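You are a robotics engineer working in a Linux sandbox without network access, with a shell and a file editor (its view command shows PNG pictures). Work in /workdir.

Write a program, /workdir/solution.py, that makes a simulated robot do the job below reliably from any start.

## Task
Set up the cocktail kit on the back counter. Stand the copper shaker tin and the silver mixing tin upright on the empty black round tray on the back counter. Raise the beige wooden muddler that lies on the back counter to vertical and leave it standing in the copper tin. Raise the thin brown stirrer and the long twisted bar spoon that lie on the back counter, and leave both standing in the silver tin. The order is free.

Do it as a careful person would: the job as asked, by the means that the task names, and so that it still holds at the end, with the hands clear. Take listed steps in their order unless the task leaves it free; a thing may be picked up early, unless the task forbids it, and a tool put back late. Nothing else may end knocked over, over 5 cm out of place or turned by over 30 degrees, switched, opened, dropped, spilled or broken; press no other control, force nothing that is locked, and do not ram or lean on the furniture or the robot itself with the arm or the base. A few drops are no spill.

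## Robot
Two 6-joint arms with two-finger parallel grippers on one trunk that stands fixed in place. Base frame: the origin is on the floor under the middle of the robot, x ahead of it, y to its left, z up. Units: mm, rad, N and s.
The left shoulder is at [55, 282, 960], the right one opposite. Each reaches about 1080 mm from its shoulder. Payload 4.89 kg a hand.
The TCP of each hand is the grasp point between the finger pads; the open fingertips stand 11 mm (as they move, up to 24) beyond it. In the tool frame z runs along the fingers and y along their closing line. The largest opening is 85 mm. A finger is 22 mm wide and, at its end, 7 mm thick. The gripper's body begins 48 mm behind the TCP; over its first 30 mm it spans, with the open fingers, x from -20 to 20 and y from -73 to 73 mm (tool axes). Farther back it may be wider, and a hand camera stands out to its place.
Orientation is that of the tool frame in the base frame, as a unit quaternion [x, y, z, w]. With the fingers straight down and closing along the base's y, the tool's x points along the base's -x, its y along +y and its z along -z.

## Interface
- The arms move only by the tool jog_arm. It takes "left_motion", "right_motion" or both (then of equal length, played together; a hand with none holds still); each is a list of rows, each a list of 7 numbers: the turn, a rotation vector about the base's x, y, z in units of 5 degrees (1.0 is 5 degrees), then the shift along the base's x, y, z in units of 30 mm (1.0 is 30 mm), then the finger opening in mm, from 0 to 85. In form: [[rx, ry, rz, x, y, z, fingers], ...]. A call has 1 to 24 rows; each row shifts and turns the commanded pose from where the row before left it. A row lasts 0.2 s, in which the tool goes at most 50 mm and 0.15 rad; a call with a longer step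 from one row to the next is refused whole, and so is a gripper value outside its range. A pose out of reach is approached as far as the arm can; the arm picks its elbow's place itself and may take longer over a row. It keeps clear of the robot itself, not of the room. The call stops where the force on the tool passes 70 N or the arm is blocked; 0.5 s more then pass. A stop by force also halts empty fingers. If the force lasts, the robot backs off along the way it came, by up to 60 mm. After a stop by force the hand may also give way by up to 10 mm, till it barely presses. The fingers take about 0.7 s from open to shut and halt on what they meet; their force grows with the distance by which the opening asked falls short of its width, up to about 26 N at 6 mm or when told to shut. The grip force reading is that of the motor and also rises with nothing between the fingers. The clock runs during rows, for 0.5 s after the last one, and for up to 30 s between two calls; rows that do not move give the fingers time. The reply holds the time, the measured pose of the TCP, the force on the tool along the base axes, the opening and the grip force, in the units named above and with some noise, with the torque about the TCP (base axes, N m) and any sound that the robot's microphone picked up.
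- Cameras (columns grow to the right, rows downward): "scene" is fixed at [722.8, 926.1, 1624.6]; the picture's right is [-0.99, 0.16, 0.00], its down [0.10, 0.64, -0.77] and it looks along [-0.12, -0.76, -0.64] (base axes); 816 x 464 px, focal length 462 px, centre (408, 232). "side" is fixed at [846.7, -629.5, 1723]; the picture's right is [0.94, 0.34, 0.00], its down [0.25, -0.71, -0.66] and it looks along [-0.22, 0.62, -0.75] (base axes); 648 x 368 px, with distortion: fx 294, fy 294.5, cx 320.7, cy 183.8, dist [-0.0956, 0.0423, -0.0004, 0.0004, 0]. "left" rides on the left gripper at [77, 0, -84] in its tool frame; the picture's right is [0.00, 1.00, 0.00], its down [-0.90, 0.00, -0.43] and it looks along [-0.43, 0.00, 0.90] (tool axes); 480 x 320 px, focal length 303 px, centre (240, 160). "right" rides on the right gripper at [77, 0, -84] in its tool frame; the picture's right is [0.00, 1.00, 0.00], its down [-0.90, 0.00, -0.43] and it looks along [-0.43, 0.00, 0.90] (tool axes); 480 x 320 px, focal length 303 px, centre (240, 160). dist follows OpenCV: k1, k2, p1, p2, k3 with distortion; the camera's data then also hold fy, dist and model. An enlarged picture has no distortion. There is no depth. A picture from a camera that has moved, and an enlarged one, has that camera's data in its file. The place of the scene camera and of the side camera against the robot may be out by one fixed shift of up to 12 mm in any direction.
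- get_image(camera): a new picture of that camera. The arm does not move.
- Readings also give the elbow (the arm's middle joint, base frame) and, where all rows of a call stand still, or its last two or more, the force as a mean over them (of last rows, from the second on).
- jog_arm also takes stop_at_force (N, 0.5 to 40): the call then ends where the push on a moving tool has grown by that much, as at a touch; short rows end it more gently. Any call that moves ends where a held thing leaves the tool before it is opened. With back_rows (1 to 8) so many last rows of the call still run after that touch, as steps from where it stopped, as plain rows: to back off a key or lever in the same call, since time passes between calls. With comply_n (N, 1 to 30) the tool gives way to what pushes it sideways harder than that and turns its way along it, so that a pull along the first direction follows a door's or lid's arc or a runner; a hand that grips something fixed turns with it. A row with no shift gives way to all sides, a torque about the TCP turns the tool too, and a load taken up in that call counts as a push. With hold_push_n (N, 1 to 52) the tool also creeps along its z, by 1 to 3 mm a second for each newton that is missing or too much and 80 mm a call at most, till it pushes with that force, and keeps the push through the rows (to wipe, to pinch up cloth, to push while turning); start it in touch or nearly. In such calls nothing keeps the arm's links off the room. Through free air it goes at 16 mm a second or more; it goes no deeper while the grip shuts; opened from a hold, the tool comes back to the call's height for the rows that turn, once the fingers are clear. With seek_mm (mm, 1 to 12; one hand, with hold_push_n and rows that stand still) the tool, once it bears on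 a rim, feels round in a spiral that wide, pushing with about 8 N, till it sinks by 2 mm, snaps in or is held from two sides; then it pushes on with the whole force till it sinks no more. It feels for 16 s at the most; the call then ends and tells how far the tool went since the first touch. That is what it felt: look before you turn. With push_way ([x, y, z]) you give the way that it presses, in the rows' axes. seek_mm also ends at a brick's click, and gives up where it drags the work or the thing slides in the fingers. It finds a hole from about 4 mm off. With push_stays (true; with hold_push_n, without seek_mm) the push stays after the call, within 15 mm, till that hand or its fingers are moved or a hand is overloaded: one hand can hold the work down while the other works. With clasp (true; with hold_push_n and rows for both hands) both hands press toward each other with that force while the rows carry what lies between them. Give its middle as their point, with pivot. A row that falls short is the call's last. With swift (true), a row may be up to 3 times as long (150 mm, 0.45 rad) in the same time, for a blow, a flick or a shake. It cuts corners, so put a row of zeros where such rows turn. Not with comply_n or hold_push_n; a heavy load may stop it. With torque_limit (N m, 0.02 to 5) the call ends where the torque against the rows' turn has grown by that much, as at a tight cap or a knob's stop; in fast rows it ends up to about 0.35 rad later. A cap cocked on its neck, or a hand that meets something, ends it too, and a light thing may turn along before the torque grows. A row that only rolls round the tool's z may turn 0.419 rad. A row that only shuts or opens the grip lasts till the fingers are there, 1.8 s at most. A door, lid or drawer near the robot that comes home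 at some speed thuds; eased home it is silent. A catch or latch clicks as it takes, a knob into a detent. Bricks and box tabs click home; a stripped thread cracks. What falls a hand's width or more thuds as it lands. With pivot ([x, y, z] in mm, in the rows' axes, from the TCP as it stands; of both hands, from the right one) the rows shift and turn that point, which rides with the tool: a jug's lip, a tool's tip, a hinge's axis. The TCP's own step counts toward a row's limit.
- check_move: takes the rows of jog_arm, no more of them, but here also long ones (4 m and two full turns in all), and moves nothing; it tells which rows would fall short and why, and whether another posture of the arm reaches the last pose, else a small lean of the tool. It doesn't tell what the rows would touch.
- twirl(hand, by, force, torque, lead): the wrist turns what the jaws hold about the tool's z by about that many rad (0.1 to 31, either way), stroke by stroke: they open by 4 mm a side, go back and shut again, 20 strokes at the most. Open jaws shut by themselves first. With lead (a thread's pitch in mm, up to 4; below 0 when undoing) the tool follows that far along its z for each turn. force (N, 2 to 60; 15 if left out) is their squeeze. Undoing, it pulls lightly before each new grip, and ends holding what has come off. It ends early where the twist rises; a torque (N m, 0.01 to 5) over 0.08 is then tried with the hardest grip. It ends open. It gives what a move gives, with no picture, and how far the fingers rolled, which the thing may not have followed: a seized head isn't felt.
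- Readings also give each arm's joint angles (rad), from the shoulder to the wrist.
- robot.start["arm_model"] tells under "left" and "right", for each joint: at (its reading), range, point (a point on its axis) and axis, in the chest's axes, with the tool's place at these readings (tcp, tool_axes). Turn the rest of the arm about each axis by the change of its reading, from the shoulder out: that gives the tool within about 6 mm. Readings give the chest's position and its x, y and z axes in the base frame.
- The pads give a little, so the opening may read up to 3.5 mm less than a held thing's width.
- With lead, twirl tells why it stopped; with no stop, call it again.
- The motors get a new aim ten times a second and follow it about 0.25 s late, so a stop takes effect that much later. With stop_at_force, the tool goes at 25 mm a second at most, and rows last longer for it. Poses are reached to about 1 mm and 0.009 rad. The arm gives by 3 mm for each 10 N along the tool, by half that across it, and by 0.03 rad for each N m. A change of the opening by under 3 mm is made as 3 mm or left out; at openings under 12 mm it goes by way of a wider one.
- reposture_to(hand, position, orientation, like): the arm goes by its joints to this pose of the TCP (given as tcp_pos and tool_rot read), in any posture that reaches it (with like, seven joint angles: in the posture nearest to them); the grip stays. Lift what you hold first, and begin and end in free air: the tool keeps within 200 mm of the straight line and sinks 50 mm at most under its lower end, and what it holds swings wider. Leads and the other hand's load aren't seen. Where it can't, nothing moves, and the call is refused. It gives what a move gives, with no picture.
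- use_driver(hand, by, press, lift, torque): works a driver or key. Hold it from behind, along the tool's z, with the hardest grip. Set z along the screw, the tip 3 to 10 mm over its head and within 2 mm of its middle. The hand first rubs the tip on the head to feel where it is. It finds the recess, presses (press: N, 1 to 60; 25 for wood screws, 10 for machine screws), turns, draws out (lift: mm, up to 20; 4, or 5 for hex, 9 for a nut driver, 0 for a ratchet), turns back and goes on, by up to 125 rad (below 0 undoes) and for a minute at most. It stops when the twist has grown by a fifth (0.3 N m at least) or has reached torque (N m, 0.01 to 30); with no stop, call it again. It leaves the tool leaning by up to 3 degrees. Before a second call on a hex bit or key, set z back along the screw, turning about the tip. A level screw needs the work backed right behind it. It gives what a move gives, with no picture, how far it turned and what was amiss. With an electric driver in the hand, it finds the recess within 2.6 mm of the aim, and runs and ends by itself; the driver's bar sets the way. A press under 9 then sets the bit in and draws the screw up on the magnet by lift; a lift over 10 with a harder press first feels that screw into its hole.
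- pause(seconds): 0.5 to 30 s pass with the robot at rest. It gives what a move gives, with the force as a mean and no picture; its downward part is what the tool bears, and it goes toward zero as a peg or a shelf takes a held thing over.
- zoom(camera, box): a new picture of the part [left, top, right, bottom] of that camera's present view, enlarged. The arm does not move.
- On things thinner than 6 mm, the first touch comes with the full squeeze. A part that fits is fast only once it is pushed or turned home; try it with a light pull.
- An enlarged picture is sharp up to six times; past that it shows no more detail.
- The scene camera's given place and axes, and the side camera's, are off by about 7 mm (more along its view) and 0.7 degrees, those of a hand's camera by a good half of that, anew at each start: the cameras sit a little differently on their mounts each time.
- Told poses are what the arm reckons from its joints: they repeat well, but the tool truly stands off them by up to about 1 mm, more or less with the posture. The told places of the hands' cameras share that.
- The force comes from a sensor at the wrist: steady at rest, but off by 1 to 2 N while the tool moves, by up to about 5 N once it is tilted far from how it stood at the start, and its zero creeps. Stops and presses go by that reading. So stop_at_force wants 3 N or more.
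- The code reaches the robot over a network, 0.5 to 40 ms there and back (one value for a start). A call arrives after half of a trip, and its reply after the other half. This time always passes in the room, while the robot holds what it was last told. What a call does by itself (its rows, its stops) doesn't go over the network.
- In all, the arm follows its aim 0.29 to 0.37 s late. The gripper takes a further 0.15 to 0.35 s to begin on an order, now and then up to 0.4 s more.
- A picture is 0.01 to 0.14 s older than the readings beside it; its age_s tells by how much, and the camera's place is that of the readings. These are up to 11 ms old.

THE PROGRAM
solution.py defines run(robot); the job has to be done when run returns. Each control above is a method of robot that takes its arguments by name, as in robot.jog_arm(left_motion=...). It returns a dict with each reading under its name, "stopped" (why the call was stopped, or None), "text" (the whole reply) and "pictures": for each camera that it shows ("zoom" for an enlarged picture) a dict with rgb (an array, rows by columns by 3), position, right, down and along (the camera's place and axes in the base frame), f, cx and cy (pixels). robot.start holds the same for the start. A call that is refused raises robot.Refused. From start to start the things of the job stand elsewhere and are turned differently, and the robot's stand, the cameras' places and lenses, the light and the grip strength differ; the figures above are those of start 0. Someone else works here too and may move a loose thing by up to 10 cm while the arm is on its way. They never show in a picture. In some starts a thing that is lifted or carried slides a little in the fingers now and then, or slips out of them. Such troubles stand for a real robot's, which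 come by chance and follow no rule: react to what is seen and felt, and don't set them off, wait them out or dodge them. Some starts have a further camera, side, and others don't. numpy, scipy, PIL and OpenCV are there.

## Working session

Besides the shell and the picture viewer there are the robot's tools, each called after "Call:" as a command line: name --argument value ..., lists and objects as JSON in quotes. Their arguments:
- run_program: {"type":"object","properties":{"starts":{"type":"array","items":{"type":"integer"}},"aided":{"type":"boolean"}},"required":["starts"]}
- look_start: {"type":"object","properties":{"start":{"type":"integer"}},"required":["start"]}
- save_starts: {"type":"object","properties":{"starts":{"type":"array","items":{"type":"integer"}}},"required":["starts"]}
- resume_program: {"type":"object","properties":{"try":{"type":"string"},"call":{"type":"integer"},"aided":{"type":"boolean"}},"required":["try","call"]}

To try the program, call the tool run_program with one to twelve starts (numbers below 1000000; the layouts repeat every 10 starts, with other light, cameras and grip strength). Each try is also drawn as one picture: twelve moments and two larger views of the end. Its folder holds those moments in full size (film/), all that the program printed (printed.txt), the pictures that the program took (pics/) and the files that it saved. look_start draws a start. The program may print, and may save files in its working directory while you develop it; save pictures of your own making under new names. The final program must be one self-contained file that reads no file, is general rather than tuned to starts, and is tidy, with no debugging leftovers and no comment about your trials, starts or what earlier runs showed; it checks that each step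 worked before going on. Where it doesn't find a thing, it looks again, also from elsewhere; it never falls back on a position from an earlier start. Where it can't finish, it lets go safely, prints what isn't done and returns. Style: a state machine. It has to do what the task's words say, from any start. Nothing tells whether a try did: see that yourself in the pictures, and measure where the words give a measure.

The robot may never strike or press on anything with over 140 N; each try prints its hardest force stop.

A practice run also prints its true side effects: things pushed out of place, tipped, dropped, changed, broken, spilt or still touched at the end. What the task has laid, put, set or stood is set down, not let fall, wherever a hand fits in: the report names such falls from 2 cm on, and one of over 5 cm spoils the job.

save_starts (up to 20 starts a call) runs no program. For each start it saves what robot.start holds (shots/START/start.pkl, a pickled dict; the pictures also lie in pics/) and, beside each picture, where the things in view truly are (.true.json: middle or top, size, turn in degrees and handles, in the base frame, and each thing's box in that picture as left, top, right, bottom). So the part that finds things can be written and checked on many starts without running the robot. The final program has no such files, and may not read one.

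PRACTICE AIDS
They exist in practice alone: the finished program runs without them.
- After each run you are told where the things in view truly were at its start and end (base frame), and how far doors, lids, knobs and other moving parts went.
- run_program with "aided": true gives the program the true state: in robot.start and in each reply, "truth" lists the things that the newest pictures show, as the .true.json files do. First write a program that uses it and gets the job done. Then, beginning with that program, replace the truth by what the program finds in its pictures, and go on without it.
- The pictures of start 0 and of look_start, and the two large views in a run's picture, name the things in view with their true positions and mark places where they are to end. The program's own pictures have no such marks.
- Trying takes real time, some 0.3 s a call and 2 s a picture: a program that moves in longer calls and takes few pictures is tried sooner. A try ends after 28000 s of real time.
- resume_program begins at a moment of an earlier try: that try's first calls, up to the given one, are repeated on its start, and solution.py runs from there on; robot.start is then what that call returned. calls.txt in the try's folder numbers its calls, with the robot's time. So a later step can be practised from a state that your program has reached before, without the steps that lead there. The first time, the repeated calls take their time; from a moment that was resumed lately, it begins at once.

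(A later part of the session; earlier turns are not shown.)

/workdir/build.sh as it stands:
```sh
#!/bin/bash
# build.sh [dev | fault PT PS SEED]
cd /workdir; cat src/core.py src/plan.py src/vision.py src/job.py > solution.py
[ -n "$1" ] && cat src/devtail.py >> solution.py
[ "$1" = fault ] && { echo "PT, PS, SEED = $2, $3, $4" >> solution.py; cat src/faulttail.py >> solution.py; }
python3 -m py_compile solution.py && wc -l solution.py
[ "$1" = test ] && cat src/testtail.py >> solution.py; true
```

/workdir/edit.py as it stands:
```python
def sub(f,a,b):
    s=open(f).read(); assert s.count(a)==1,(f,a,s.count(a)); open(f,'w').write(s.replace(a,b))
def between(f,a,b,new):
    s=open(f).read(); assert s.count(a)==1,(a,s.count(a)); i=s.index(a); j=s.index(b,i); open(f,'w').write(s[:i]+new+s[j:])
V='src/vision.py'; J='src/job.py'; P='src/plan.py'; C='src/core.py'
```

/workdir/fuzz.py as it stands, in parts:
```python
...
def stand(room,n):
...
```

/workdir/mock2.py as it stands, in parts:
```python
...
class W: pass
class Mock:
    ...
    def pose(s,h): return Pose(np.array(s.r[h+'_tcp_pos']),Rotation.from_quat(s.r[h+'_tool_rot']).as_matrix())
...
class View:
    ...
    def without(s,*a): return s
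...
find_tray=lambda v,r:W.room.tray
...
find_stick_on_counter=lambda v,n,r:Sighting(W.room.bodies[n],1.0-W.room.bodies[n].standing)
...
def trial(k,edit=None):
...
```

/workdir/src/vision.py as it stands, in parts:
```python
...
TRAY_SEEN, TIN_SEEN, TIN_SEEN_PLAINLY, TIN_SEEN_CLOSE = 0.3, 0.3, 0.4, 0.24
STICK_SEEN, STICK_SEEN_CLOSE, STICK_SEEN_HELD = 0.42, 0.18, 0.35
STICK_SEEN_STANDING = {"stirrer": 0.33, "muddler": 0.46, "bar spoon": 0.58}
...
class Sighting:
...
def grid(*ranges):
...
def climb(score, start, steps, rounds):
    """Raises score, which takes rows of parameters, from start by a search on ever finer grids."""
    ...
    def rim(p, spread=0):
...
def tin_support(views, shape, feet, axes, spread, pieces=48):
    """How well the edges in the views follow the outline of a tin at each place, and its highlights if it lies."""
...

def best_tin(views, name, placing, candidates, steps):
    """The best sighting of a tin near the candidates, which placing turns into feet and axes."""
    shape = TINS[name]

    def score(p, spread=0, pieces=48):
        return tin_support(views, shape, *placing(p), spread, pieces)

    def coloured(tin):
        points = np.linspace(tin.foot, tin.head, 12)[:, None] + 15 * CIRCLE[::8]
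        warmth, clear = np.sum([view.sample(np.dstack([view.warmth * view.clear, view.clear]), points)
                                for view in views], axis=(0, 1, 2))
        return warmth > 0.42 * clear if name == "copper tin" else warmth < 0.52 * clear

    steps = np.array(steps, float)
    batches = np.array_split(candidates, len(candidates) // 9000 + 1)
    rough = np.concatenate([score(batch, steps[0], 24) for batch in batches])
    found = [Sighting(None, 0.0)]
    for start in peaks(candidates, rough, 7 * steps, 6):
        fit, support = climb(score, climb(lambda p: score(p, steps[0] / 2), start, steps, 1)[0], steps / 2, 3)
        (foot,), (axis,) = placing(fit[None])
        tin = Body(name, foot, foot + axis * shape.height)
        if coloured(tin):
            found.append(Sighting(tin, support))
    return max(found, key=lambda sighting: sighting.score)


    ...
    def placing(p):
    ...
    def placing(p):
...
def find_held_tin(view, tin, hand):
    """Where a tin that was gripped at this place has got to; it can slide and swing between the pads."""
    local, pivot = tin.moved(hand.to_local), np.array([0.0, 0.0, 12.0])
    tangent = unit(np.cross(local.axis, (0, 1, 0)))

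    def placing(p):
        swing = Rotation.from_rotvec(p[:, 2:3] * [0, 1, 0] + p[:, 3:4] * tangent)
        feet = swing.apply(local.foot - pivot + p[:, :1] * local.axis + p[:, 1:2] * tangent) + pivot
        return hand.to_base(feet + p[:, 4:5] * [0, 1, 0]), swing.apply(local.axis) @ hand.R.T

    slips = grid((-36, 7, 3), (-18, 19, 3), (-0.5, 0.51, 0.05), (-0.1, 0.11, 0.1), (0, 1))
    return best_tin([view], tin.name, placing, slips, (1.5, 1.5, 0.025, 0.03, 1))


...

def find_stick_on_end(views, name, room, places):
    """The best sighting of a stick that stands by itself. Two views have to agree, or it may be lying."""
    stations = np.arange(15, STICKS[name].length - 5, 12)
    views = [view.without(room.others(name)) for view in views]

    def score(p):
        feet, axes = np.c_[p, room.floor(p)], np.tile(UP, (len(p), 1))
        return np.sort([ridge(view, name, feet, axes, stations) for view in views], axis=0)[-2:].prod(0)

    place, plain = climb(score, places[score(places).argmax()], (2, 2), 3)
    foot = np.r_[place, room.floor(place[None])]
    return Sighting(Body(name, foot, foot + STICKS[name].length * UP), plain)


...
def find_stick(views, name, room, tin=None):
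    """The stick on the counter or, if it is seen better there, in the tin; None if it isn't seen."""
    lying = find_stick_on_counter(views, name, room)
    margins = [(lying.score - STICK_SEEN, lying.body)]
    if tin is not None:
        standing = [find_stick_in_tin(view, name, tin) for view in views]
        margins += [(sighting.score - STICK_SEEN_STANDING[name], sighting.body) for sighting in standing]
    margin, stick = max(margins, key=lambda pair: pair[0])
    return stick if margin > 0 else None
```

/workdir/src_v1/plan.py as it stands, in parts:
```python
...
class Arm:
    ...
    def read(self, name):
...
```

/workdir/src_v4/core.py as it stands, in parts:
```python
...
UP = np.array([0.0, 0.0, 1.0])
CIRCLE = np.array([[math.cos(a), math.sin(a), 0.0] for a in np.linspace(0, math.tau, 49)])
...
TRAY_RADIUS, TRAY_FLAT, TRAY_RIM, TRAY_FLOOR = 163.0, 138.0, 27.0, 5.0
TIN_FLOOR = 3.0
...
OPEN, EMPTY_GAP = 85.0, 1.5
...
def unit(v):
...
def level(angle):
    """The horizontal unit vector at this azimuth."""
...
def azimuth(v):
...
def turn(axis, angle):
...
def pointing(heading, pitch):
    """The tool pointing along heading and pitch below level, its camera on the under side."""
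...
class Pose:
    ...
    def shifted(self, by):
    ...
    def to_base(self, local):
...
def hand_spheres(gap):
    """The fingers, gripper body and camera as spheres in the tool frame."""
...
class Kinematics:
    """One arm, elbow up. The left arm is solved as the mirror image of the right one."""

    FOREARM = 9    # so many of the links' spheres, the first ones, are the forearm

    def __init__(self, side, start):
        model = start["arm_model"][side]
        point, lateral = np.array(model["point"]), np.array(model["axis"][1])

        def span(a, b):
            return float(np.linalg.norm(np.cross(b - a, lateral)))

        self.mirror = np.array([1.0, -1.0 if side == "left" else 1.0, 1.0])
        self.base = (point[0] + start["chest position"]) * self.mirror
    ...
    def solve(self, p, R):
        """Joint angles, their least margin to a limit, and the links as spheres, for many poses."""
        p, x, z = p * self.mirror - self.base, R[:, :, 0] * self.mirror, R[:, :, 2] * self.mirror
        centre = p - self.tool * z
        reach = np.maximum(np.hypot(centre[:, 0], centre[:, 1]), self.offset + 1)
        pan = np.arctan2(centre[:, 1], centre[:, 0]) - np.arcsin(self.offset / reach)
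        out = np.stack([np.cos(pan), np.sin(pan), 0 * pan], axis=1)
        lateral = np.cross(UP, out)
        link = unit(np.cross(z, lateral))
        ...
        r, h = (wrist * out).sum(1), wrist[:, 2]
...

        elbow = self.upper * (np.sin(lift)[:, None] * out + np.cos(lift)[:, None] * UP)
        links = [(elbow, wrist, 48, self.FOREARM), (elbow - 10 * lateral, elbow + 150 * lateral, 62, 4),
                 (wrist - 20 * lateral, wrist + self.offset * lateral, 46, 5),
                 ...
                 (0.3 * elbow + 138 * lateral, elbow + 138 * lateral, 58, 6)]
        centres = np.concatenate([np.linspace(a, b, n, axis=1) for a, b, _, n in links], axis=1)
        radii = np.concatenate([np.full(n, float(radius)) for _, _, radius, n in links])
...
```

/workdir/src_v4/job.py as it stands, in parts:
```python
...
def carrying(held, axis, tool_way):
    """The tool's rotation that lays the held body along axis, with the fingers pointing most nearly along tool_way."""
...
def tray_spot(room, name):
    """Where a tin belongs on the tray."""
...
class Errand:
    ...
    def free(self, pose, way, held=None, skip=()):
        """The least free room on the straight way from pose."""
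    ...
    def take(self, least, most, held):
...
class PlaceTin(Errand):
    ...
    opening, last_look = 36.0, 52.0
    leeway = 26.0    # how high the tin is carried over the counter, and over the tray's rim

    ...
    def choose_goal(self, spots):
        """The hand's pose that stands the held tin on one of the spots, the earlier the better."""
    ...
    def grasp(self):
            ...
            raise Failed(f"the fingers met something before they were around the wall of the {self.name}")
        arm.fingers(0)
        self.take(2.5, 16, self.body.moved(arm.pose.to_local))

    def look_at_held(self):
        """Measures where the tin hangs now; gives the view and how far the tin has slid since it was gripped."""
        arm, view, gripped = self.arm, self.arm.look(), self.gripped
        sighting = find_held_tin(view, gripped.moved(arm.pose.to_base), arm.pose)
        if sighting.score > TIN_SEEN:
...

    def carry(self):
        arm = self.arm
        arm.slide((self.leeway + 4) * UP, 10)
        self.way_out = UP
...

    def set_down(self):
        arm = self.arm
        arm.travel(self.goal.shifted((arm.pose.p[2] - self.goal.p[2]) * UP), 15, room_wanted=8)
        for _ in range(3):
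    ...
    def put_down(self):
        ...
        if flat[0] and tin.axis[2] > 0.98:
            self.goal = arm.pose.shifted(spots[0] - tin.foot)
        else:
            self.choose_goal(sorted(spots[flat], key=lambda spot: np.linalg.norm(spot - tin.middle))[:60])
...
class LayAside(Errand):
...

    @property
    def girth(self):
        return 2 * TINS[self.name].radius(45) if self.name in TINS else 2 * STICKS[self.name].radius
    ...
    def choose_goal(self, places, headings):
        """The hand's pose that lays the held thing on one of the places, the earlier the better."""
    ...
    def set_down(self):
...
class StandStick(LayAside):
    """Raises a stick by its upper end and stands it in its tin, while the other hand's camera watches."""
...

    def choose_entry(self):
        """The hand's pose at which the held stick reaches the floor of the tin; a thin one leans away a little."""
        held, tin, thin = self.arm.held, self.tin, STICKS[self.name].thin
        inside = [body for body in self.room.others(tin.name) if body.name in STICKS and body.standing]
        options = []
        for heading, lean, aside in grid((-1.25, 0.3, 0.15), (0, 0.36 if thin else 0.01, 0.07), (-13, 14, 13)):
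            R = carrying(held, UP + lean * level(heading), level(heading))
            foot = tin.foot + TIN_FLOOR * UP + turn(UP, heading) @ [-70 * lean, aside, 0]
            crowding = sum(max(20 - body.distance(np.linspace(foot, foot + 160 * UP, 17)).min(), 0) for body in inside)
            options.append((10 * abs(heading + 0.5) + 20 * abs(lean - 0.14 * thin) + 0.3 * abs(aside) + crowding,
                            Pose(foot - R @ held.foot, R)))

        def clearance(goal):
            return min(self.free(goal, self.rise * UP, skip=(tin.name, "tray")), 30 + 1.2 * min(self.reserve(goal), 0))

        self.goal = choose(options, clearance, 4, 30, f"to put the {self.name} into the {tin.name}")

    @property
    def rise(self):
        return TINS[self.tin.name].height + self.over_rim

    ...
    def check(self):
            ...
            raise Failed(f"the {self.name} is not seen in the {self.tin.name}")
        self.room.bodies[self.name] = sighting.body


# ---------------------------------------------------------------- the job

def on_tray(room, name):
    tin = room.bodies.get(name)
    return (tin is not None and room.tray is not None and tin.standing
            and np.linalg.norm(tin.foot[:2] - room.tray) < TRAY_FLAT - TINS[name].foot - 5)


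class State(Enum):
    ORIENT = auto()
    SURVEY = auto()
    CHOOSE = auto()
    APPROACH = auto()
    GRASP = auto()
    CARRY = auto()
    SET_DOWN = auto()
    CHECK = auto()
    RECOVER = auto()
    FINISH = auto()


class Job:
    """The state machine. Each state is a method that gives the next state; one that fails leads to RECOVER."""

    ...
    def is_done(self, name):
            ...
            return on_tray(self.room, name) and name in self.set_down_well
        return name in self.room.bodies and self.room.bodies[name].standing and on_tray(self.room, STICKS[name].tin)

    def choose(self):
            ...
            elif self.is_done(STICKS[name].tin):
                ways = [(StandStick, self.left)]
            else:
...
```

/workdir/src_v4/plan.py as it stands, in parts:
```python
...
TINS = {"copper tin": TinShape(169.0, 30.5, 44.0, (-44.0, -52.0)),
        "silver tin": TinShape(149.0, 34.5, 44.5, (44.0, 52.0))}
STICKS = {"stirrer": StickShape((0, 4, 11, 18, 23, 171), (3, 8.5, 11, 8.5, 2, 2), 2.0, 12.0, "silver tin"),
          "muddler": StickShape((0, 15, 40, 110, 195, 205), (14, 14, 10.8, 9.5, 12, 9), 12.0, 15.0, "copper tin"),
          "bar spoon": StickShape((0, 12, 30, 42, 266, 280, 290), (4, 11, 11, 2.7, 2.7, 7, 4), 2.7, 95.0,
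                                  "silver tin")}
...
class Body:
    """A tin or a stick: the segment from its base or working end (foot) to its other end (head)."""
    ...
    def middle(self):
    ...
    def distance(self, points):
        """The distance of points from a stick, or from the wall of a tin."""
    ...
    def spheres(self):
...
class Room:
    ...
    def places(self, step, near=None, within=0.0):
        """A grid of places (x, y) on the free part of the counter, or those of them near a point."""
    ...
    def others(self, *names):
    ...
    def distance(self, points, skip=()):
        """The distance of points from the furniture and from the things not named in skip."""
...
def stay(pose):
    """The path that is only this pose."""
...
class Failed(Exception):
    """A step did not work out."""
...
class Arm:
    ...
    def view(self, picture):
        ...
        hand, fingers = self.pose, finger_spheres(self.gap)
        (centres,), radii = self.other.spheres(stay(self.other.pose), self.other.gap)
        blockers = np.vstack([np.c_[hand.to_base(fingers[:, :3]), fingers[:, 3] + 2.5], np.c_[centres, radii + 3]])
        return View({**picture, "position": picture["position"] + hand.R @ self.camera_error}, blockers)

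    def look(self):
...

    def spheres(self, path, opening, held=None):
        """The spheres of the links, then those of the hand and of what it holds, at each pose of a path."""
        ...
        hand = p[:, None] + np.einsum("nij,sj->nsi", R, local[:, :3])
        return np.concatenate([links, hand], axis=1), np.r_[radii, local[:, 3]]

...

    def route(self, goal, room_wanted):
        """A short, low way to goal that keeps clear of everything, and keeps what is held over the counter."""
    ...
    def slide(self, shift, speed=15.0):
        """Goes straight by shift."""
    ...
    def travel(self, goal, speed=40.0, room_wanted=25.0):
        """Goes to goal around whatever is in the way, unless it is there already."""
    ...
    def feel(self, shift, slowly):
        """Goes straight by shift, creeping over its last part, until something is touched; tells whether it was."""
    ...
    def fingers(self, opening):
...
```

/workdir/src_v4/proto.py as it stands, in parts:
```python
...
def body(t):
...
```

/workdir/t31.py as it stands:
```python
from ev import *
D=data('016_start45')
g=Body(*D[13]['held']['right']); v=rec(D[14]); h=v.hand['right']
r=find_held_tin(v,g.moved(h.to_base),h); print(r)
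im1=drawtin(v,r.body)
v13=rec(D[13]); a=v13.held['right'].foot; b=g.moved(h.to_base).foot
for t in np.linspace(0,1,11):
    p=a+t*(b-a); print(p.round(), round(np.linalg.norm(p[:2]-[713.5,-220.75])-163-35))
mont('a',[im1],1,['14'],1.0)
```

```bash
cd /workdir && python3 - <<'E'
from edit import *
# links: more room
sub(C,'''    FOREARM = 9    # so many of the links' spheres, the first ones, are the forearm
''','''    FOREARM = 9      # so many of the links' spheres, the first ones, are the forearm
    MARGIN = 26.0    # how far the links' housings may stand out of those spheres
''')
between(P,'''    def spheres(self, path''','''    def route(''','''    def spheres(self, path, opening, held=None, margin=Kinematics.MARGIN):
        """The spheres of the links, then those of the hand and of what it holds, at each pose of a path."""
        p, R = path
        _, _, links, radii = self.kinematics.solve(p, R)
        local = hand_spheres(opening) if held is None else np.vstack([hand_spheres(opening), held.spheres()])
        hand = p[:, None] + np.einsum("nij,sj->nsi", R, local[:, :3])
        return np.concatenate([links, hand], axis=1), np.r_[radii + margin, local[:, 3]]

    def clearance(self, path, opening, held=None, skip=(), beside=None):
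        """The free room at each pose of a path, with the other hand at beside; below zero past a joint's limit."""
        q, margin, _, link_radii = self.kinematics.solve(*path)
        centres, radii = self.spheres(path, opening, held)
        (theirs,), their_radii = self.other.spheres(stay(beside or self.other.pose), OPEN, self.other.held)
        apart = (cdist(centres.reshape(-1, 3), theirs) - their_radii).min(1).reshape(centres.shape[:2])
        hand, forearm = centres[:, len(link_radii):, None], centres[:, None, :Kinematics.FOREARM]
        folded = np.linalg.norm(hand - forearm, axis=-1).min(2) - radii[0] - radii[len(link_radii):]
        jump = np.r_[0, np.abs(np.diff(q, axis=0)).max(1)] > 0.5
        return np.min([(np.minimum(self.room.distance(centres, skip), apart - 15) - radii).min(1),
                       2 * folded.min(1) + 8, 1000 * (margin - 0.01 - jump * math.pi)], axis=0)

''')
sub(P,"self.other.spheres(stay(self.other.pose), self.other.gap)","self.other.spheres(stay(self.other.pose), self.other.gap, margin=3)")
sub(P,"np.c_[centres, radii + 3]])","np.c_[centres, radii + 3]])")
sub(P,", self.other.gap, margin=3)",", self.other.gap, margin=0)")
# entry
between(J,'''    def choose_entry(self)''','''    @property
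    def rise''','''    def choose_entry(self):
        """The hand's pose at which the held stick reaches the floor of the tin; a thin one leans away a little."""
        held, tin, thin = self.arm.held, self.tin, STICKS[self.name].thin
        inside = [body for body in self.room.others(tin.name) if body.name in STICKS and body.standing]
        options = []
        for heading, lean, aside in grid((-1.25, 0.3, 0.15), (0, 0.36 if thin else 0.15, 0.07), (-13, 14, 13)):
            R = carrying(held, UP + lean * level(heading), level(heading))
            foot = tin.foot + TIN_FLOOR * UP + turn(UP, heading) @ [-70 * lean, aside, 0]
            crowding = sum(max(20 - body.distance(np.linspace(foot, foot + 160 * UP, 17)).min(), 0) for body in inside)
            options.append((10 * abs(heading + 0.5) + 20 * abs(lean - 0.14 * thin) + 0.3 * abs(aside) + crowding,
                            Pose(foot - R @ held.foot, R)))

        def clearance(goal):
            reserve = self.reserve(goal)
            return min(self.free(goal.shifted(-reserve * UP), (self.rise + reserve) * UP, skip=(tin.name,)),
                       30 + 1.2 * min(reserve, 0))

        self.goal = choose(options, clearance, 4, 30, f"to put the {self.name} into the {tin.name}")

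''')
# tin carry
sub(J,"leeway = 26.0    # how high","leeway = 32.0    # how high")
between(J,'''    def carry(self):
        arm = self.arm
        arm.slide((self.leeway + 4)''','''    def set_down(self):
        arm = self.arm
        arm.travel(self.goal.shifted((arm.pose.p[2]''','''    def check_hold(self):
        if self.look_at_held()[1] > 10:
            raise Failed(f"the {self.name} has slid in the fingers")

    def over_goal(self):
        return self.goal.shifted((TRAY_RIM - TRAY_FLOOR + self.leeway) * UP)

    def choose_gate(self):
        """The hand's pose that holds the tin just outside the tray, high enough to pass over its rim."""
        held, start, end = self.arm.held, self.arm.pose, self.over_goal()
        feet = np.r_[self.room.tray, end.to_base(held.foot)[2]] + (TRAY_RADIUS + 50) * CIRCLE
        gates = [Pose(foot - end.R @ held.foot, end.R) for foot in feet if foot[0] > self.room.front + 50]
        options = [(0.3 * (np.linalg.norm(gate.p - start.p) + np.linalg.norm(end.p - gate.p)), gate) for gate in gates]
        return choose(options, lambda gate: self.free(gate, 0 * UP, held), 8, 25, f"to bring the {self.name} to the tray")

    def carry(self):
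        arm = self.arm
        arm.slide(self.leeway * UP, 10)
        self.way_out = UP
        self.check_hold()
        self.choose_goal([tray_spot(self.room, self.name)])
        if np.linalg.norm(self.body.middle[:2] - self.room.tray) > TRAY_RADIUS:
            arm.travel(self.choose_gate(), 25, room_wanted=22)
            self.check_hold()
        for _ in range(3):
            arm.travel(self.over_goal(), 25, room_wanted=22)
            view, _ = self.look_at_held()
            tray = find_tray([view.without([arm.held.moved(arm.pose.to_base), *self.room.others()])], self.room)
            moved = tray is not None and np.linalg.norm(tray - self.room.tray) > 15
            if moved:
                self.room.tray = tray
            self.choose_goal([tray_spot(self.room, self.name)])
            if not moved:
                return
        raise Failed("the tray does not stay where it is")

''')
sub(J,'''            self.goal = arm.pose.shifted(spots[0] - tin.foot)
        else:''','''            self.goal = arm.pose.shifted(spots[0] - tin.foot)
        else:''')
# held tin fit
sub(V,'''def best_tin(views, name, placing, candidates, steps):
    """The best sighting of a tin near the candidates, which placing turns into feet and axes."""
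    shape = TINS[name]

    def score(p, spread=0, pieces=48):
        return tin_support(views, shape, *placing(p), spread, pieces)
''','''def best_tin(views, name, placing, candidates, steps, doubt=lambda p: 0):
    """The best sighting of a tin near the candidates, which placing turns into feet and axes."""
    shape = TINS[name]

    def score(p, spread=0, pieces=48):
        return tin_support(views, shape, *placing(p), spread, pieces) - doubt(p)
''')
sub(V,'''    slips = grid((-36, 7, 3), (-18, 19, 3), (-0.5, 0.51, 0.05), (-0.1, 0.11, 0.1), (0, 1))
    return best_tin([view], tin.name, placing, slips, (1.5, 1.5, 0.025, 0.03, 1))''','''    slips = grid((-39, 7, 3), (-18, 19, 3), (-0.5, 0.51, 0.05), (-0.3, 0.31, 0.1), (0, 1))
    slips = slips[np.abs(slips[:, 3]) < 0.11 - slips[:, 0] / 150]
    return best_tin([view], tin.name, placing, slips, (1.5, 1.5, 0.025, 0.03, 1), lambda p: 0.25 * np.abs(p[:, 2]))''')
# standing muddler
sub(V,"STICK_SEEN, STICK_SEEN_CLOSE, STICK_SEEN_HELD = 0.42, 0.18, 0.35","STICK_SEEN, STICK_SEEN_CLOSE, STICK_SEEN_HELD, STICK_SEEN_ON_END = 0.42, 0.18, 0.35, 0.35")
sub(V,"def find_stick_on_end(views, name, room, places):","def find_stick_on_end(views, name, room):")
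sub(V,'''    place, plain = climb(score, places[score(places).argmax()], (2, 2), 3)
    foot''','''    places = room.places(5)
    place, plain = climb(score, places[score(places).argmax()], (2, 2), 3)
    foot''')
sub(V,'''    lying = find_stick_on_counter(views, name, room)
''','''    if not STICKS[name].thin and (on_end := find_stick_on_end(views, name, room)).score > STICK_SEEN_ON_END:
        return on_end.body
    lying = find_stick_on_counter(views, name, room)
''')
sub(J,'''        arm.fingers(0)
        lying = self.body.moved(arm.pose.to_local)
        axis, reach = unit(lying.axis * [1, 0, 1]), -lying.foot @ lying.axis
        foot = (lying.foot + reach * lying.axis) * [1, 0, 1] - reach * axis
        self.take(max(self.girth - 8, EMPTY_GAP), self.girth + 8,
                  Body(self.name, foot, foot + axis * np.linalg.norm(lying.head - lying.foot)))
''','''        self.pinch()

    def pinch(self):
        """Shuts the fingers, which brings the thing into the middle between them."""
        self.arm.fingers(0)
        loose = self.body.moved(self.arm.pose.to_local)
        axis, reach = unit(loose.axis * [1, 0, 1]), -loose.foot @ loose.axis
        foot = (loose.foot + reach * loose.axis) * [1, 0, 1] - reach * axis
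        self.take(max(self.girth - 8, EMPTY_GAP), self.girth + 8,
                  Body(self.name, foot, foot + axis * np.linalg.norm(loose.head - loose.foot)))
''')
sub(J,'''        self.room.bodies[self.name] = sighting.body


# ----''','''        self.room.bodies[self.name] = sighting.body


class MoveUpright(StandStick):
    """Takes a stick that has come to stand by itself from the side, and stands it in its tin."""

    def choose_grip(self):
        point, options = self.body.head - STICKS[self.name].overhang * UP, []
        for heading, pitch in grid((-1.7, 1.0, 0.2), (0.1, 0.45, 0.15)):
            R = pointing(heading, pitch)
            options.append((10 * abs(heading + 0.5) + 30 * pitch, Pose(point - 10 * R[:, 2], R)))
        grip = choose(options, lambda grip: self.free(grip, -70 * grip.R[:, 2]), 5, 25, f"to grip the {self.name}")
        return grip, -grip.R[:, 2]

    def approach(self):
        self.arm.other.travel(self.post)
        self.arm.opening = self.opening
        self.arm.travel(self.grip.shifted(70 * self.way_out))

    def grasp(self):
        if self.arm.feel(self.grip.p - self.arm.pose.p, slowly=0):
            raise Failed(f"the fingers met something before they were around the {self.name}")
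        self.pinch()


# ----''')
sub(J,'''class State(Enum):''','''def in_its_tin(room, name):
    stick, tin = room.bodies.get(name), room.bodies.get(STICKS[name].tin)
    return stick is not None and tin is not None and stick.standing and np.linalg.norm(stick.foot - tin.foot) < 45


class State(Enum):''')
sub(J,"return name in self.room.bodies and self.room.bodies[name].standing and on_tray(self.room, STICKS[name].tin)","return in_its_tin(self.room, name) and on_tray(self.room, STICKS[name].tin)")
sub(J,"ways = [(StandStick, self.left)]","ways = [(MoveUpright if self.room.bodies[name].standing else StandStick, self.left)]")
E
cat mock2.py fuzz.py; ./build.sh dev; python3 t31.py | head -1; python3 t30.py
```

```text
# kinematic stand-in with perfect sight: checks the planning and the state machine
import sys,time,dev
exec(''.join(open(f'/workdir/src/{f}.py').read() for f in ('core','plan','vision','job')))
FR={0:600,1:500,2:550,3:500,4:550,5:550,6:550,7:500,8:550,9:500}
NAMES={'copper shaker tin':'copper tin','mixing tin':'silver tin','muddler':'muddler','drink stirrer':'stirrer','bar spoon':'bar spoon'}
def tbody(t,n):
    c=np.array(t['centre']); a=UP*TINS[n].height/2 if n in TINS else -level(np.radians(t['yaw']))*STICKS[n].length/2
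    return Body(n,c-a,c+a)
class W: pass
class Mock:
    class Refused(Exception): pass
    def __init__(s,k,edit=None):
        s.start=dev.load(k); T={**dev.truth(k%10),**dev.truth(k%10+10)}
        s.r={k:v for k,v in s.start.items() if k not in('pictures','arm_model')}
        s.room=W.room=Room(FR[k%10],np.array(T['medium round tray']['centre'][:2]),{NAMES[n]:tbody(t,NAMES[n]) for n,t in T.items() if n in NAMES})
        if edit: edit(s.room)
        s.held={}; s.calls=0; s.pics=0; s.worst=99; s.events=[]; W.m=s
    def pose(s,h): return Pose(np.array(s.r[h+'_tcp_pos']),Rotation.from_quat(s.r[h+'_tool_rot']).as_matrix())
    def low(s,h):
        P=s.pose(h); g=s.r[h+'_finger_gap']; pts=[P.to_base([x,0,fingertip(g)]) for x in (-11,11)]
        z=min(p[2]-s.room.floor(p[None,:2])[0] for p in pts if p[0]>s.room.front) if max(p[0] for p in pts)>s.room.front else 99
        if h in s.held:
            b=s.held[h].moved(P.to_base); f=s.room.floor(b.foot[None,:2])[0]
            if b.standing: z=min(z,b.foot[2]-f-(3 if b.name in STICKS else 0))
            else: z=min(z,b.foot[2]-f-(b.radii[0] if b.name in TINS else STICKS[b.name].radius))
        return z
    def jog_arm(s,stop_at_force=None,**k):
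        s.calls+=1; s.r['stopped']=None
        for h in('left','right'):
            for r in k.get(h+'_motion') or []:
                assert len(k[h+'_motion'])<=24 and np.linalg.norm(r[3:6])*30<=50 and np.radians(np.linalg.norm(r[:3])*5)<=0.15,r
                s.r[h+'_tcp_pos']=(np.array(s.r[h+'_tcp_pos'])+np.array(r[3:6])*30).round(2).tolist()
                s.r[h+'_tool_rot']=(Rotation.from_rotvec(np.radians(r[:3])*5)*Rotation.from_quat(s.r[h+'_tool_rot'])).as_quat().tolist()
                s.r['clock']+=0.2; P=s.pose(h)
                if h in s.held:
                    n=s.held[h].name; b=s.room.bodies[n]=s.held[h].moved(P.to_base)
                    if r[6]>s.r[h+'_finger_gap']+1:
                        z=s.low(h); del s.held[h]; s.events.append(f'{n[:3]}@{z:.0f}')
                        s.room.bodies[n]=b.moved(lambda p:p-z*UP); s.r[h+'_finger_gap']=r[6]
                else:
                    s.r[h+'_finger_gap']=r[6]
                    if r[6]==0:
                        for n,b in s.room.bodies.items():
                            if b.distance(P.to_base([0,0,12])[None])[0]<12 or n in TINS and not b.standing and np.linalg.norm(P.to_base([0,0,12])-b.foot-45*b.axis)<32:
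                                s.held[h]=b.moved(P.to_local); s.r[h+'_finger_gap']=(7 if abs(b.axis@P.R[:,2])>0.6 else 68) if n in TINS else 2*STICKS[n].radius
                e=W.job.errand
                if type(e) is RakeOut and r[3]<-0.01 and s.low(h)<2: s.room.bodies[e.name]=s.room.bodies[e.name].moved(lambda p:p+np.array([r[3],r[4],0])*27)
                arm=getattr(W.job,h); c,rad=arm.spheres(stay(P),s.r[h+'_finger_gap']); m=arm.kinematics.solve(*stay(P))[1]
                f=(s.room.distance(c,('counter','tray',W.job.errand.name if W.job.errand else '',*[b.name for b in s.held.values()]))-rad).min()
                s.worst=min(s.worst,f); assert m[0]>0,('limit',h,P.p)
                if stop_at_force and r[5]<0 and s.low(h)<0:
                    s.r[h+'_tcp_pos'][2]-=s.low(h); s.r['stopped']='force'; break
        s.r['clock']+=0.5
        return dict(s.r)
    def get_image(s,camera): s.pics+=1; return dict(pictures={camera:None})
class View:
    def __init__(s,*a): pass
    def without(s,*a): return s
Arm.view=lambda s,p:View()
camera_error=lambda *a:np.zeros(3)
find_front=lambda v:W.room.front
find_tray=lambda v,r:W.room.tray
find_tin=lambda v,n,r:W.room.bodies[n]
find_again=lambda v,b,r:W.room.bodies[b.name]
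find_held_tin=find_held_stick=lambda v,b,h:Sighting(W.room.bodies[b.name],1)
find_stick_on_counter=lambda v,n,r:Sighting(W.room.bodies[n],1.0-W.room.bodies[n].standing)
find_stick_in_tin=lambda v,n,t:Sighting(W.room.bodies[n],1.0*W.room.bodies[n].standing)
def trial(k,edit=None):
    t=time.time(); m=Mock(k,edit); W.job=j=Job(m); errs=[]
    for K in (PlaceTin,LayAside): pass
    j.run(); print(f'   start {k}: clock {m.r["clock"]:.0f} calls {m.calls} pics {m.pics} worst {m.worst:.0f} real {time.time()-t:.0f}',*m.events)
if __name__=='__main__':
    for k in sys.argv[1:]: trial(int(k))
import sys,io,contextlib
from mock2 import *
def free_spot(room,b,margin=2):
    s=b.spheres(); skip=(b.name,'counter','tray')
    return (room.distance(s[:,:3],skip)-s[:,3]).min()>margin and s[:,0].min()>room.front+10
def place_tins(room,rng,jitter):
    for n in TINS: room.bodies.pop(n)
    who=list(TINS)[rng.integers(2)]
    for n in sorted(TINS,key=lambda n:n==who):
        while True:
            p=tray_spot(room,n)+(np.r_[rng.uniform(-100,100,2),0] if jitter and n==who else 0)
            b=Body(n,p,p+TINS[n].height*UP)
            if np.linalg.norm(p[:2]-room.tray)<TRAY_FLAT-TINS[n].foot-6 and all(np.linalg.norm(o.foot-p)>95 for o in room.others() if o.name in TINS): break
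        room.bodies[n]=b
def stand(room,n):
    t=room.bodies[STICKS[n].tin]; f=t.foot+[-22*.88,22*.48,3]; ax=unit(t.head+np.array([.88,-.48,0])*(42-STICKS[n].radius)-f)
    room.bodies[n]=Body(n,f,f+ax*STICKS[n].length)
def case(kind,seed):
    rng=np.random.default_rng(seed); done=set(); note=[]
    def edit(room):
        if kind=='fallen':
            n=list(TINS)[rng.integers(2)]; S=TINS[n]
            if n=='silver tin': p=tray_spot(room,'copper tin'); room.bodies['copper tin']=Body('copper tin',p,p+169*UP); done.add('copper tin')
            while True:
                c=np.array([room.front+rng.uniform(40,290),room.tray[1]+rng.uniform(-60,560),0]); ax=unit(level(rng.uniform(0,6.28))+S.taper*UP)
                d=[np.linalg.norm((c+k*ax*S.height/2)[:2]-room.tray) for k in(-1,0,1)]
                if not(max(d)<125 or min(d)>185): continue
                f=c-ax*S.height/2; f[2]=900+S.foot+5*(max(d)<125); b=Body(n,f,f+ax*S.height)
                if free_spot(room,b,-3): break
            room.bodies[n]=b
        elif kind=='movedtin':
            n=list(TINS)[rng.integers(2)]; o=room.bodies[n]
            while True:
                sh=level(rng.uniform(0,6.28))*rng.uniform(50,100); b=o.moved(lambda p:p+sh)
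                if free_spot(room,b,1) and np.linalg.norm(b.foot[:2]-room.tray)>200 and b.foot[0]>room.front+30: break
            room.bodies[n]=b
        else:
            place_tins(room,rng,kind=='tray'); done.update(TINS); b=room.bodies['silver tin']
            if kind=='stick':
                n=list(STICKS)[rng.integers(3)]; S=STICKS[n]
                for m in STICKS:
                    if m==n: break
                    stand(room,m); done.add(m)
                while True:
                    c=np.array([room.front+rng.uniform(30,320),room.tray[1]+rng.uniform(-60,800),0]); ax=level(rng.uniform(0,6.28))
                    d=[np.linalg.norm((c+k*ax*S.length/2)[:2]-room.tray) for k in np.linspace(-1,1,7)]
                    if not(max(d)<137 or min(d)>150): continue
                    c[2]=900+S.radius+5*(max(d)<137); b=Body(n,c-ax*S.length/2,c+ax*S.length/2)
                    if min(o.distance(b.spheres()[:,:3]).min() for o in room.others(n))>S.radius+3 and b.spheres()[:,0].max()<room.front+400: break
                room.bodies[n]=b
            if kind=='movedstick':
                n=list(STICKS)[rng.integers(3)]; o=room.bodies[n]
                for m in STICKS:
                    if m==n: break
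                    stand(room,m); done.add(m)
                while True:
                    sh=level(rng.uniform(0,6.28))*rng.uniform(50,100); b=o.moved(lambda p:p+sh); s=b.spheres()
                    if min(q.distance(s[:,:3]).min() for q in room.others(n))>STICKS[n].radius+3 and s[:,0].max()<room.front+328 and s[:,0].min()>room.front: break
                room.bodies[n]=b
            if kind=='order':
                for m in rng.permutation(list(STICKS))[:rng.integers(1,3)]: stand(room,str(m)); done.add(str(m)); note.append(str(m))
        note.append(f'{b.name[:3]} depth {b.middle[0]-room.front:.0f} y {b.middle[1]:.0f} fromtray {(b.middle[:2]-room.tray).round()} yaw {azimuth(b.axis):.2f}')
    m=Mock(seed%10,edit); W.job=j=Job(m); j.set_down_well|=done; out=io.StringIO()
    with contextlib.redirect_stdout(out):
        try: j.run()
        except AssertionError as e: print('ASSERT',e)
    L=out.getvalue().strip().split('\n')
    return L,note,m
if __name__=='__main__':
    kind=sys.argv[1]; a,b=map(int,sys.argv[2:4]); bad=0
    for seed in range(a,b):
        L,note,m=case(kind,seed)
        if len(L)>1 or 'set up' not in L[-1] or m.worst<0 or any(float(e.split('@')[1])>18 for e in m.events):
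            bad+='set up' not in L[-1]; print(seed,*note,'|',L[0][:70] if len(L)>1 else '',len(L),L[-1],f'worst {m.worst:.0f}',*m.events[:7],flush=True)
    print(kind,'failed',bad,'of',b-a)
1775 solution.py
Sighting(body=Body(name='silver tin', foot=array([ 763.31869069, -115.32215302,  927.49048094]), head=array([ 762.1141189 , -165.63455427, 1067.73388109])), score=0.5003573496448475, seen=1.0)
016_start45 14 0.5 slid 36 axis [-0.01 -0.33  0.94] foot [ 763. -116.  927.] hand [ 731. -134. 1094.] [0.5, 3.1, 0.4] [0.52, -0.19, 0.08] y [-0.54  0.84 -0.06]
016_start51 19 0.51 slid 24 axis [0.   0.02 1.  ] foot [708.  12. 906.] hand [ 691.   55. 1068.] [-0.1, -0.5, -2.8] [0.15, 0.01, 0.02] y [-0.29  0.95 -0.07]
016_start51 26 0.51 slid 19 axis [-0.01  0.03  1.  ] foot [712.   8. 911.] hand [ 694.   51. 1068.] [-0.3, -0.4, -2.6] [0.15, -0.02, -0.01] y [-0.3   0.95 -0.07]
016_start51 33 0.5 slid 26 axis [ 0.03 -0.07  1.  ] foot [712.  17. 905.] hand [ 699.   48. 1069.] [0.4, -0.1, -2.4] [0.1, 0.08, 0.0] y [-0.3   0.95 -0.07]
012_start37 8 0.54 slid 24 axis [0.01 0.01 1.  ] foot [605. -18. 905.] hand [ 586.   23. 1088.] [-0.3, 0.4, -2.2] [0.07, -0.01, -0.01] y [-0.29  0.95 -0.07]
010_start27 27 0.51 slid 23 axis [ 0.01 -0.08  1.  ] foot [752.  28. 939.] hand [ 738.   58. 1100.] [0.0, -0.8, -3.1] [0.21, -0.02, 0.03] y [-0.3   0.95 -0.06]
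012_start38 19 0.54 slid 14 axis [-0.01 -0.01  1.  ] foot [723. -10. 915.] hand [ 704.   29. 1069.] [-0.6, 0.4, -2.1] [-0.01, -0.05, 0.01] y [-0.3   0.95 -0.06]
```

```bash
cd /workdir && python3 - <<'E'
from edit import *
sub('mock2.py',"def trial(k","find_stick_on_end=lambda v,n,r:Sighting(W.room.bodies[n],1.0*(W.room.bodies[n].standing and not in_its_tin(W.room,n)))\ndef trial(k")
sub('fuzz.py',"            if kind=='order':","""            if kind=='onend':
                stand(room,'stirrer'); done.add('stirrer')
                while True:
                    c=np.array([room.front+rng.uniform(40,240),room.tray[1]+rng.uniform(190,560),900]); b=Body('muddler',c,c+205*UP)
                    if min(o.distance(c[None]).min() for o in room.others('muddler'))>18: break
                room.bodies['muddler']=b
            if kind=='order':""")
E
(python3 mock2.py 0 1 2 3 4 > /tmp/m1 2>&1 & python3 mock2.py 5 6 7 8 9 > /tmp/m2 2>&1; wait); cat /tmp/m1 /tmp/m2
```

```text
The cocktail kit is set up.
   start 0: clock 195 calls 90 pics 32 worst 3 real 8 cop@0 sil@0 sti@1 mud@-0 bar@-0
The cocktail kit is set up.
   start 1: clock 197 calls 89 pics 32 worst 3 real 6 cop@0 sil@0 sti@1 mud@0 bar@0
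The cocktail kit is set up.
   start 2: clock 227 calls 107 pics 35 worst 3 real 9 cop@0 sil@-0 sti@0 sti@1 mud@0 bar@0
The cocktail kit is set up.
   start 3: clock 223 calls 106 pics 35 worst 3 real 8 cop@0 sil@-0 sti@0 sti@1 mud@0 bar@0
The cocktail kit is set up.
   start 4: clock 197 calls 91 pics 32 worst 3 real 8 cop@0 sil@0 sti@1 mud@0 bar@-0
The cocktail kit is set up.
   start 5: clock 200 calls 92 pics 33 worst 3 real 8 cop@0 sil@-0 sti@1 mud@0 bar@0
The cocktail kit is set up.
   start 6: clock 220 calls 105 pics 35 worst 3 real 8 cop@-0 sil@0 sti@-0 sti@1 mud@0 bar@0
The cocktail kit is set up.
   start 7: clock 221 calls 106 pics 35 worst 3 real 10 cop@0 sil@-0 sti@0 sti@1 mud@-0 bar@0
The cocktail kit is set up.
   start 8: clock 198 calls 92 pics 33 worst 2 real 9 cop@-0 sil@0 sti@1 mud@-0 bar@0
The cocktail kit is set up.
   start 9: clock 192 calls 89 pics 32 worst 3 real 7 cop@-0 sil@0 sti@1 mud@0 bar@0
```

```bash
cd /workdir && grep -c "APPROACH ('LayAside" runs/016_*/log.txt | tr '\n' ' '; echo; (for k in "onend 0 30" "tray 0 30" "order 0 15"; do python3 fuzz.py $k; done > /tmp/f1 2>&1 & for k in "movedtin 0 25" "fallen 0 30"; do python3 fuzz.py $k; done > /tmp/f2 2>&1; wait); cut -c1-220 /tmp/f1 /tmp/f2
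```

```text
runs/016_start45/log.txt:0 runs/016_start46/log.txt:0 runs/016_start47/log.txt:0 runs/016_start48/log.txt:0 runs/016_start49/log.txt:0 runs/016_start50/log.txt:0 runs/016_start51/log.txt:0 runs/016_start52/log.txt:0 runs/016_start53/log.txt:1 runs/016_start54/log.txt:1 runs/016_start55/log.txt:0 runs/016_start56/log.txt:0 
onend failed 0 of 30
1 sil depth 180 y -299 fromtray [44. 52.] yaw 0.00 | CARRY: there is no room to put the muddler into the copper tin 9 Not done: muddler. worst 3 sti@1 mud@0 mud@0 mud@0 mud@0 mud@0 mud@0
21 sil depth 180 y -299 fromtray [44. 52.] yaw 0.00 | CARRY: there is no room to put the muddler into the copper tin 9 Not done: muddler. worst 3 sti@1 mud@0 mud@0 mud@0 mud@0 mud@0 mud@0
tray failed 2 of 30
order failed 0 of 15
movedtin failed 0 of 25
6 cop depth 122 y 92 fromtray [-43. 362.] yaw 0.77 | CARRY: there is no room to lay the copper tin down 2 The cocktail kit is set up. worst 3 cop@0 cop@-0 sil@0 sti@-0 sti@1 mud@0 bar@0
10 sil depth 168 y -175 fromtray [44. 24.] yaw -1.96 | CARRY: there is no room to lay the silver tin down 2 The cocktail kit is set up. worst 2 sil@0 sil@-0 sti@1 mud@0 bar@-0
23 cop depth 200 y -250 fromtray [35. 20.] yaw 0.71 | CARRY: there is no room to stand the silver tin 9 Not done: copper tin, silver tin, stirrer, muddler, bar spoon. worst 13 sil@0 sil@0 sil@0 sil@0 sil@0 sil@0 sil@0
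28 sil depth 278 y 0 fromtray [113. 270.] yaw -1.35 |  1 Not done: silver tin, stirrer, bar spoon. worst 6 mud@-0
fallen failed 2 of 30
```

```bash
cd /workdir && cat > t35.py <<'E'
from mock2 import *
import sys
_c=choose
def choose(options,clearance,least,enough,purpose):
    options=list(options); rec=[]
    def cl(o): v=clearance(o); rec.append(v); return v
    try: r=_c(options,cl,least,enough,purpose); print('   ',purpose,len(rec),'best %.0f chosen %.0f'%(max(rec),clearance(r))); return r
    except Failed: print('  NO',purpose,'%.0f'%max(rec)); raise
import mock2; mock2.choose=choose
trial(int(sys.argv[1]))
E
python3 t35.py 2; python3 t35.py 7 | grep -v lift
```

```text
    to grip the copper tin 22 best 53 chosen 53
    to grip the copper tin 22 best 53 chosen 53
    to stand the copper tin 1 best 46 chosen 46
    to bring the copper tin to the tray 1 best 48 chosen 48
    to stand the copper tin 1 best 46 chosen 46
  NO to grip the silver tin -7
    to grip the silver tin 7 best 35 chosen 35
    to grip the silver tin 7 best 35 chosen 35
    to stand the silver tin 1 best 48 chosen 48
    to bring the silver tin to the tray 1 best 48 chosen 48
    to stand the silver tin 1 best 48 chosen 48
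    to watch the tin 1 best 58 chosen 58
  NO to grip the stirrer -1
    to grip the stirrer 60 best 15 chosen 15
    to grip the stirrer 60 best 15 chosen 15
    to lift the stirrer 1 best 22 chosen 22
    to lay the stirrer down 103 best 65 chosen 65
    to watch the tin 1 best 58 chosen 58
    to grip the stirrer 1 best 72 chosen 72
    to grip the stirrer 1 best 72 chosen 72
    to lift the stirrer 1 best 65 chosen 65
    to put the stirrer into the silver tin 5 best 29 chosen 29
    to raise the stirrer 1 best 50 chosen 50
    to put the stirrer into the silver tin 5 best 29 chosen 29
    to watch the tin 1 best 54 chosen 54
    to grip the muddler 1 best 60 chosen 60
    to grip the muddler 1 best 60 chosen 60
    to lift the muddler 1 best 61 chosen 61
    to put the muddler into the copper tin 2 best 30 chosen 30
    to raise the muddler 1 best 50 chosen 50
    to put the muddler into the copper tin 2 best 30 chosen 30
    to watch the tin 1 best 58 chosen 58
    to grip the bar spoon 1 best 72 chosen 72
    to grip the bar spoon 1 best 72 chosen 72
    to lift the bar spoon 1 best 89 chosen 89
    to put the bar spoon into the silver tin 198 best 11 chosen 7
    to raise the bar spoon 1 best 50 chosen 50
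    to put the bar spoon into the silver tin 198 best 11 chosen 7
The cocktail kit is set up.
   start 2: clock 227 calls 107 pics 35 worst 3 real 9 cop@0 sil@-0 sti@0 sti@1 mud@0 bar@0
    to grip the copper tin 22 best 55 chosen 55
    to grip the copper tin 22 best 55 chosen 55
    to stand the copper tin 1 best 48 chosen 48
    to bring the copper tin to the tray 1 best 48 chosen 48
    to stand the copper tin 1 best 48 chosen 48
    to grip the silver tin 189 best 9 chosen 9
    to grip the silver tin 189 best 9 chosen 9
    to stand the silver tin 1 best 26 chosen 26
    to bring the silver tin to the tray 1 best 41 chosen 41
    to stand the silver tin 1 best 27 chosen 27
    to watch the tin 1 best 54 chosen 54
  NO to grip the stirrer -9
    to grip the stirrer 136 best 13 chosen 12
    to grip the stirrer 136 best 13 chosen 12
    to lay the stirrer down 80 best 45 chosen 45
    to watch the tin 1 best 54 chosen 54
    to grip the stirrer 1 best 18 chosen 18
    to grip the stirrer 1 best 18 chosen 18
    to put the stirrer into the silver tin 5 best 29 chosen 29
    to raise the stirrer 1 best 49 chosen 49
    to put the stirrer into the silver tin 5 best 29 chosen 29
    to watch the tin 1 best 54 chosen 54
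    to grip the muddler 1 best 79 chosen 79
    to grip the muddler 1 best 79 chosen 79
    to put the muddler into the copper tin 2 best 30 chosen 30
    to raise the muddler 1 best 50 chosen 50
    to put the muddler into the copper tin 2 best 30 chosen 30
    to watch the tin 1 best 54 chosen 54
    to grip the bar spoon 1 best 72 chosen 72
    to grip the bar spoon 1 best 72 chosen 72
    to put the bar spoon into the silver tin 198 best 11 chosen 7
    to raise the bar spoon 1 best 50 chosen 50
    to put the bar spoon into the silver tin 198 best 11 chosen 7
The cocktail kit is set up.
   start 7: clock 221 calls 106 pics 35 worst 3 real 10 cop@0 sil@-0 sti@0 sti@1 mud@-0 bar@0
```

```bash
cd /workdir && python3 - <<'E'
from edit import *
sub(C,'''    FOREARM = 9      # so many of the links' spheres, the first ones, are the forearm
    MARGIN = 26.0    # how far the links' housings may stand out of those spheres
''','''    FOREARM = 9    # so many of the links' spheres, the first ones, are the forearm
''')
between(C,"        links = [(elbow, wrist, 48","        centres = np.concatenate(",'''        links = [(elbow, wrist, 74, self.FOREARM), (elbow - 10 * lateral, elbow + 150 * lateral, 76, 4),
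                 (wrist - 20 * lateral, wrist + self.offset * lateral, 64, 5),
                 (centre - (self.wrist + 22) * link, centre, 48, 4),
                 (0.3 * elbow + 138 * lateral, elbow + 138 * lateral, 72, 6)]
''')
sub(P,"held=None, margin=Kinematics.MARGIN):","held=None):")
sub(P,"np.r_[radii + margin, local[:, 3]]","np.r_[radii, local[:, 3]]")
sub(P,", self.other.gap, margin=0)",", self.other.gap)")
sub(P,'''        blockers = np.vstack([np.c_[hand.to_base(fingers[:, :3]), fingers[:, 3] + 2.5], np.c_[centres, radii + 3]])
''','''        blockers = np.vstack([np.c_[hand.to_base(fingers[:, :3]), fingers[:, 3] + 2.5],
                              np.c_[centres, np.minimum(radii + 3, 50)]])
''')
E
cat >> t35.py <<'E'
E
python3 - <<'E'
s=open('/workdir/t35.py').read()
s=s.replace("trial(int(sys.argv[1]))","""
def why(arm,pose,opening,held=None,skip=()):
    c,r=arm.spheres(stay(pose),opening,held); c=c[0]; d=arm.room.distance(c,skip)-r
    (t,),tr=arm.other.spheres(stay(arm.other.pose),OPEN); a=(cdist(c,t)-tr).min(1)-r-15
    print('      room %.0f sphere %d at %s'%(d.min(),d.argmin(),c[d.argmin()].round()),{b.name:round((b.distance(c)-r).min()) for b in arm.room.others(*skip)},'apart %.0f'%a.min(),'pitch %.2f head %.2f'%(-pose.R[2,2],azimuth(pose.R[:,2])))
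_ce=StandStick.choose_entry
def ce(self):
    _ce(self); print('      reserve',self.reserve(self.goal)); why(self.arm,self.goal.shifted(-self.reserve(self.goal)*UP),self.opening,None,(self.tin.name,))
StandStick.choose_entry=ce
trial(int(sys.argv[1]))""")
open('/workdir/t35.py','w').write(s)
E
python3 t35.py 2 | grep -v -E "lift|raise|watch" | uniq; python3 t35.py 7 | grep -E "grip|start"|uniq
```

```text
    to grip the copper tin 22 best 53 chosen 53
    to stand the copper tin 1 best 46 chosen 46
    to bring the copper tin to the tray 1 best 48 chosen 48
    to stand the copper tin 1 best 46 chosen 46
  NO to grip the silver tin 1
    to grip the silver tin 7 best 35 chosen 35
    to stand the silver tin 1 best 48 chosen 48
    to bring the silver tin to the tray 1 best 48 chosen 48
    to stand the silver tin 1 best 48 chosen 48
    to grip the stirrer 1 best 21 chosen 21
    to put the stirrer into the silver tin 5 best 29 chosen 29
      reserve -1.0
      room 35 sphere 71 at [ 648. -160. 1083.] {'muddler': 141, 'bar spoon': 103, 'copper tin': 35} apart 220 pitch 0.21 head -0.50
    to put the stirrer into the silver tin 5 best 29 chosen 29
      reserve -1.0
      room 35 sphere 71 at [ 648. -160. 1083.] {'muddler': 141, 'bar spoon': 103, 'copper tin': 35} apart 220 pitch 0.21 head -0.50
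    to grip the muddler 1 best 60 chosen 60
    to put the muddler into the copper tin 2 best 30 chosen 30
      reserve 3.0
      room 38 sphere 8 at [ 524.  -31. 1012.] {'bar spoon': 198, 'silver tin': 63, 'stirrer': 99} apart 194 pitch 0.07 head -0.50
    to put the muddler into the copper tin 2 best 30 chosen 30
      reserve 3.0
      room 38 sphere 8 at [ 524.  -31. 1012.] {'bar spoon': 198, 'silver tin': 63, 'stirrer': 99} apart 194 pitch 0.07 head -0.50
    to grip the bar spoon 1 best 94 chosen 94
    to put the bar spoon into the silver tin 198 best 14 chosen 11
      reserve 15.0
      room 11 sphere 54 at [ 735. -149. 1082.] {'copper tin': 56, 'stirrer': 11, 'muddler': 88} apart 237 pitch -0.00 head -0.50
    to put the bar spoon into the silver tin 198 best 14 chosen 11
      reserve 15.0
      room 11 sphere 54 at [ 735. -149. 1082.] {'copper tin': 56, 'stirrer': 11, 'muddler': 88} apart 237 pitch 0.00 head -0.50
The cocktail kit is set up.
   start 2: clock 195 calls 90 pics 32 worst 3 real 8 cop@0 sil@-0 sti@1 mud@0 bar@0
    to grip the copper tin 22 best 55 chosen 55
    to grip the silver tin 128 best 17 chosen 17
    to grip the stirrer 6 best 11 chosen 11
    to grip the muddler 1 best 79 chosen 79
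    to grip the bar spoon 1 best 94 chosen 94
   start 7: clock 193 calls 89 pics 33 worst 3 real 9 cop@0 sil@0 sti@10 mud@0 bar@0
```

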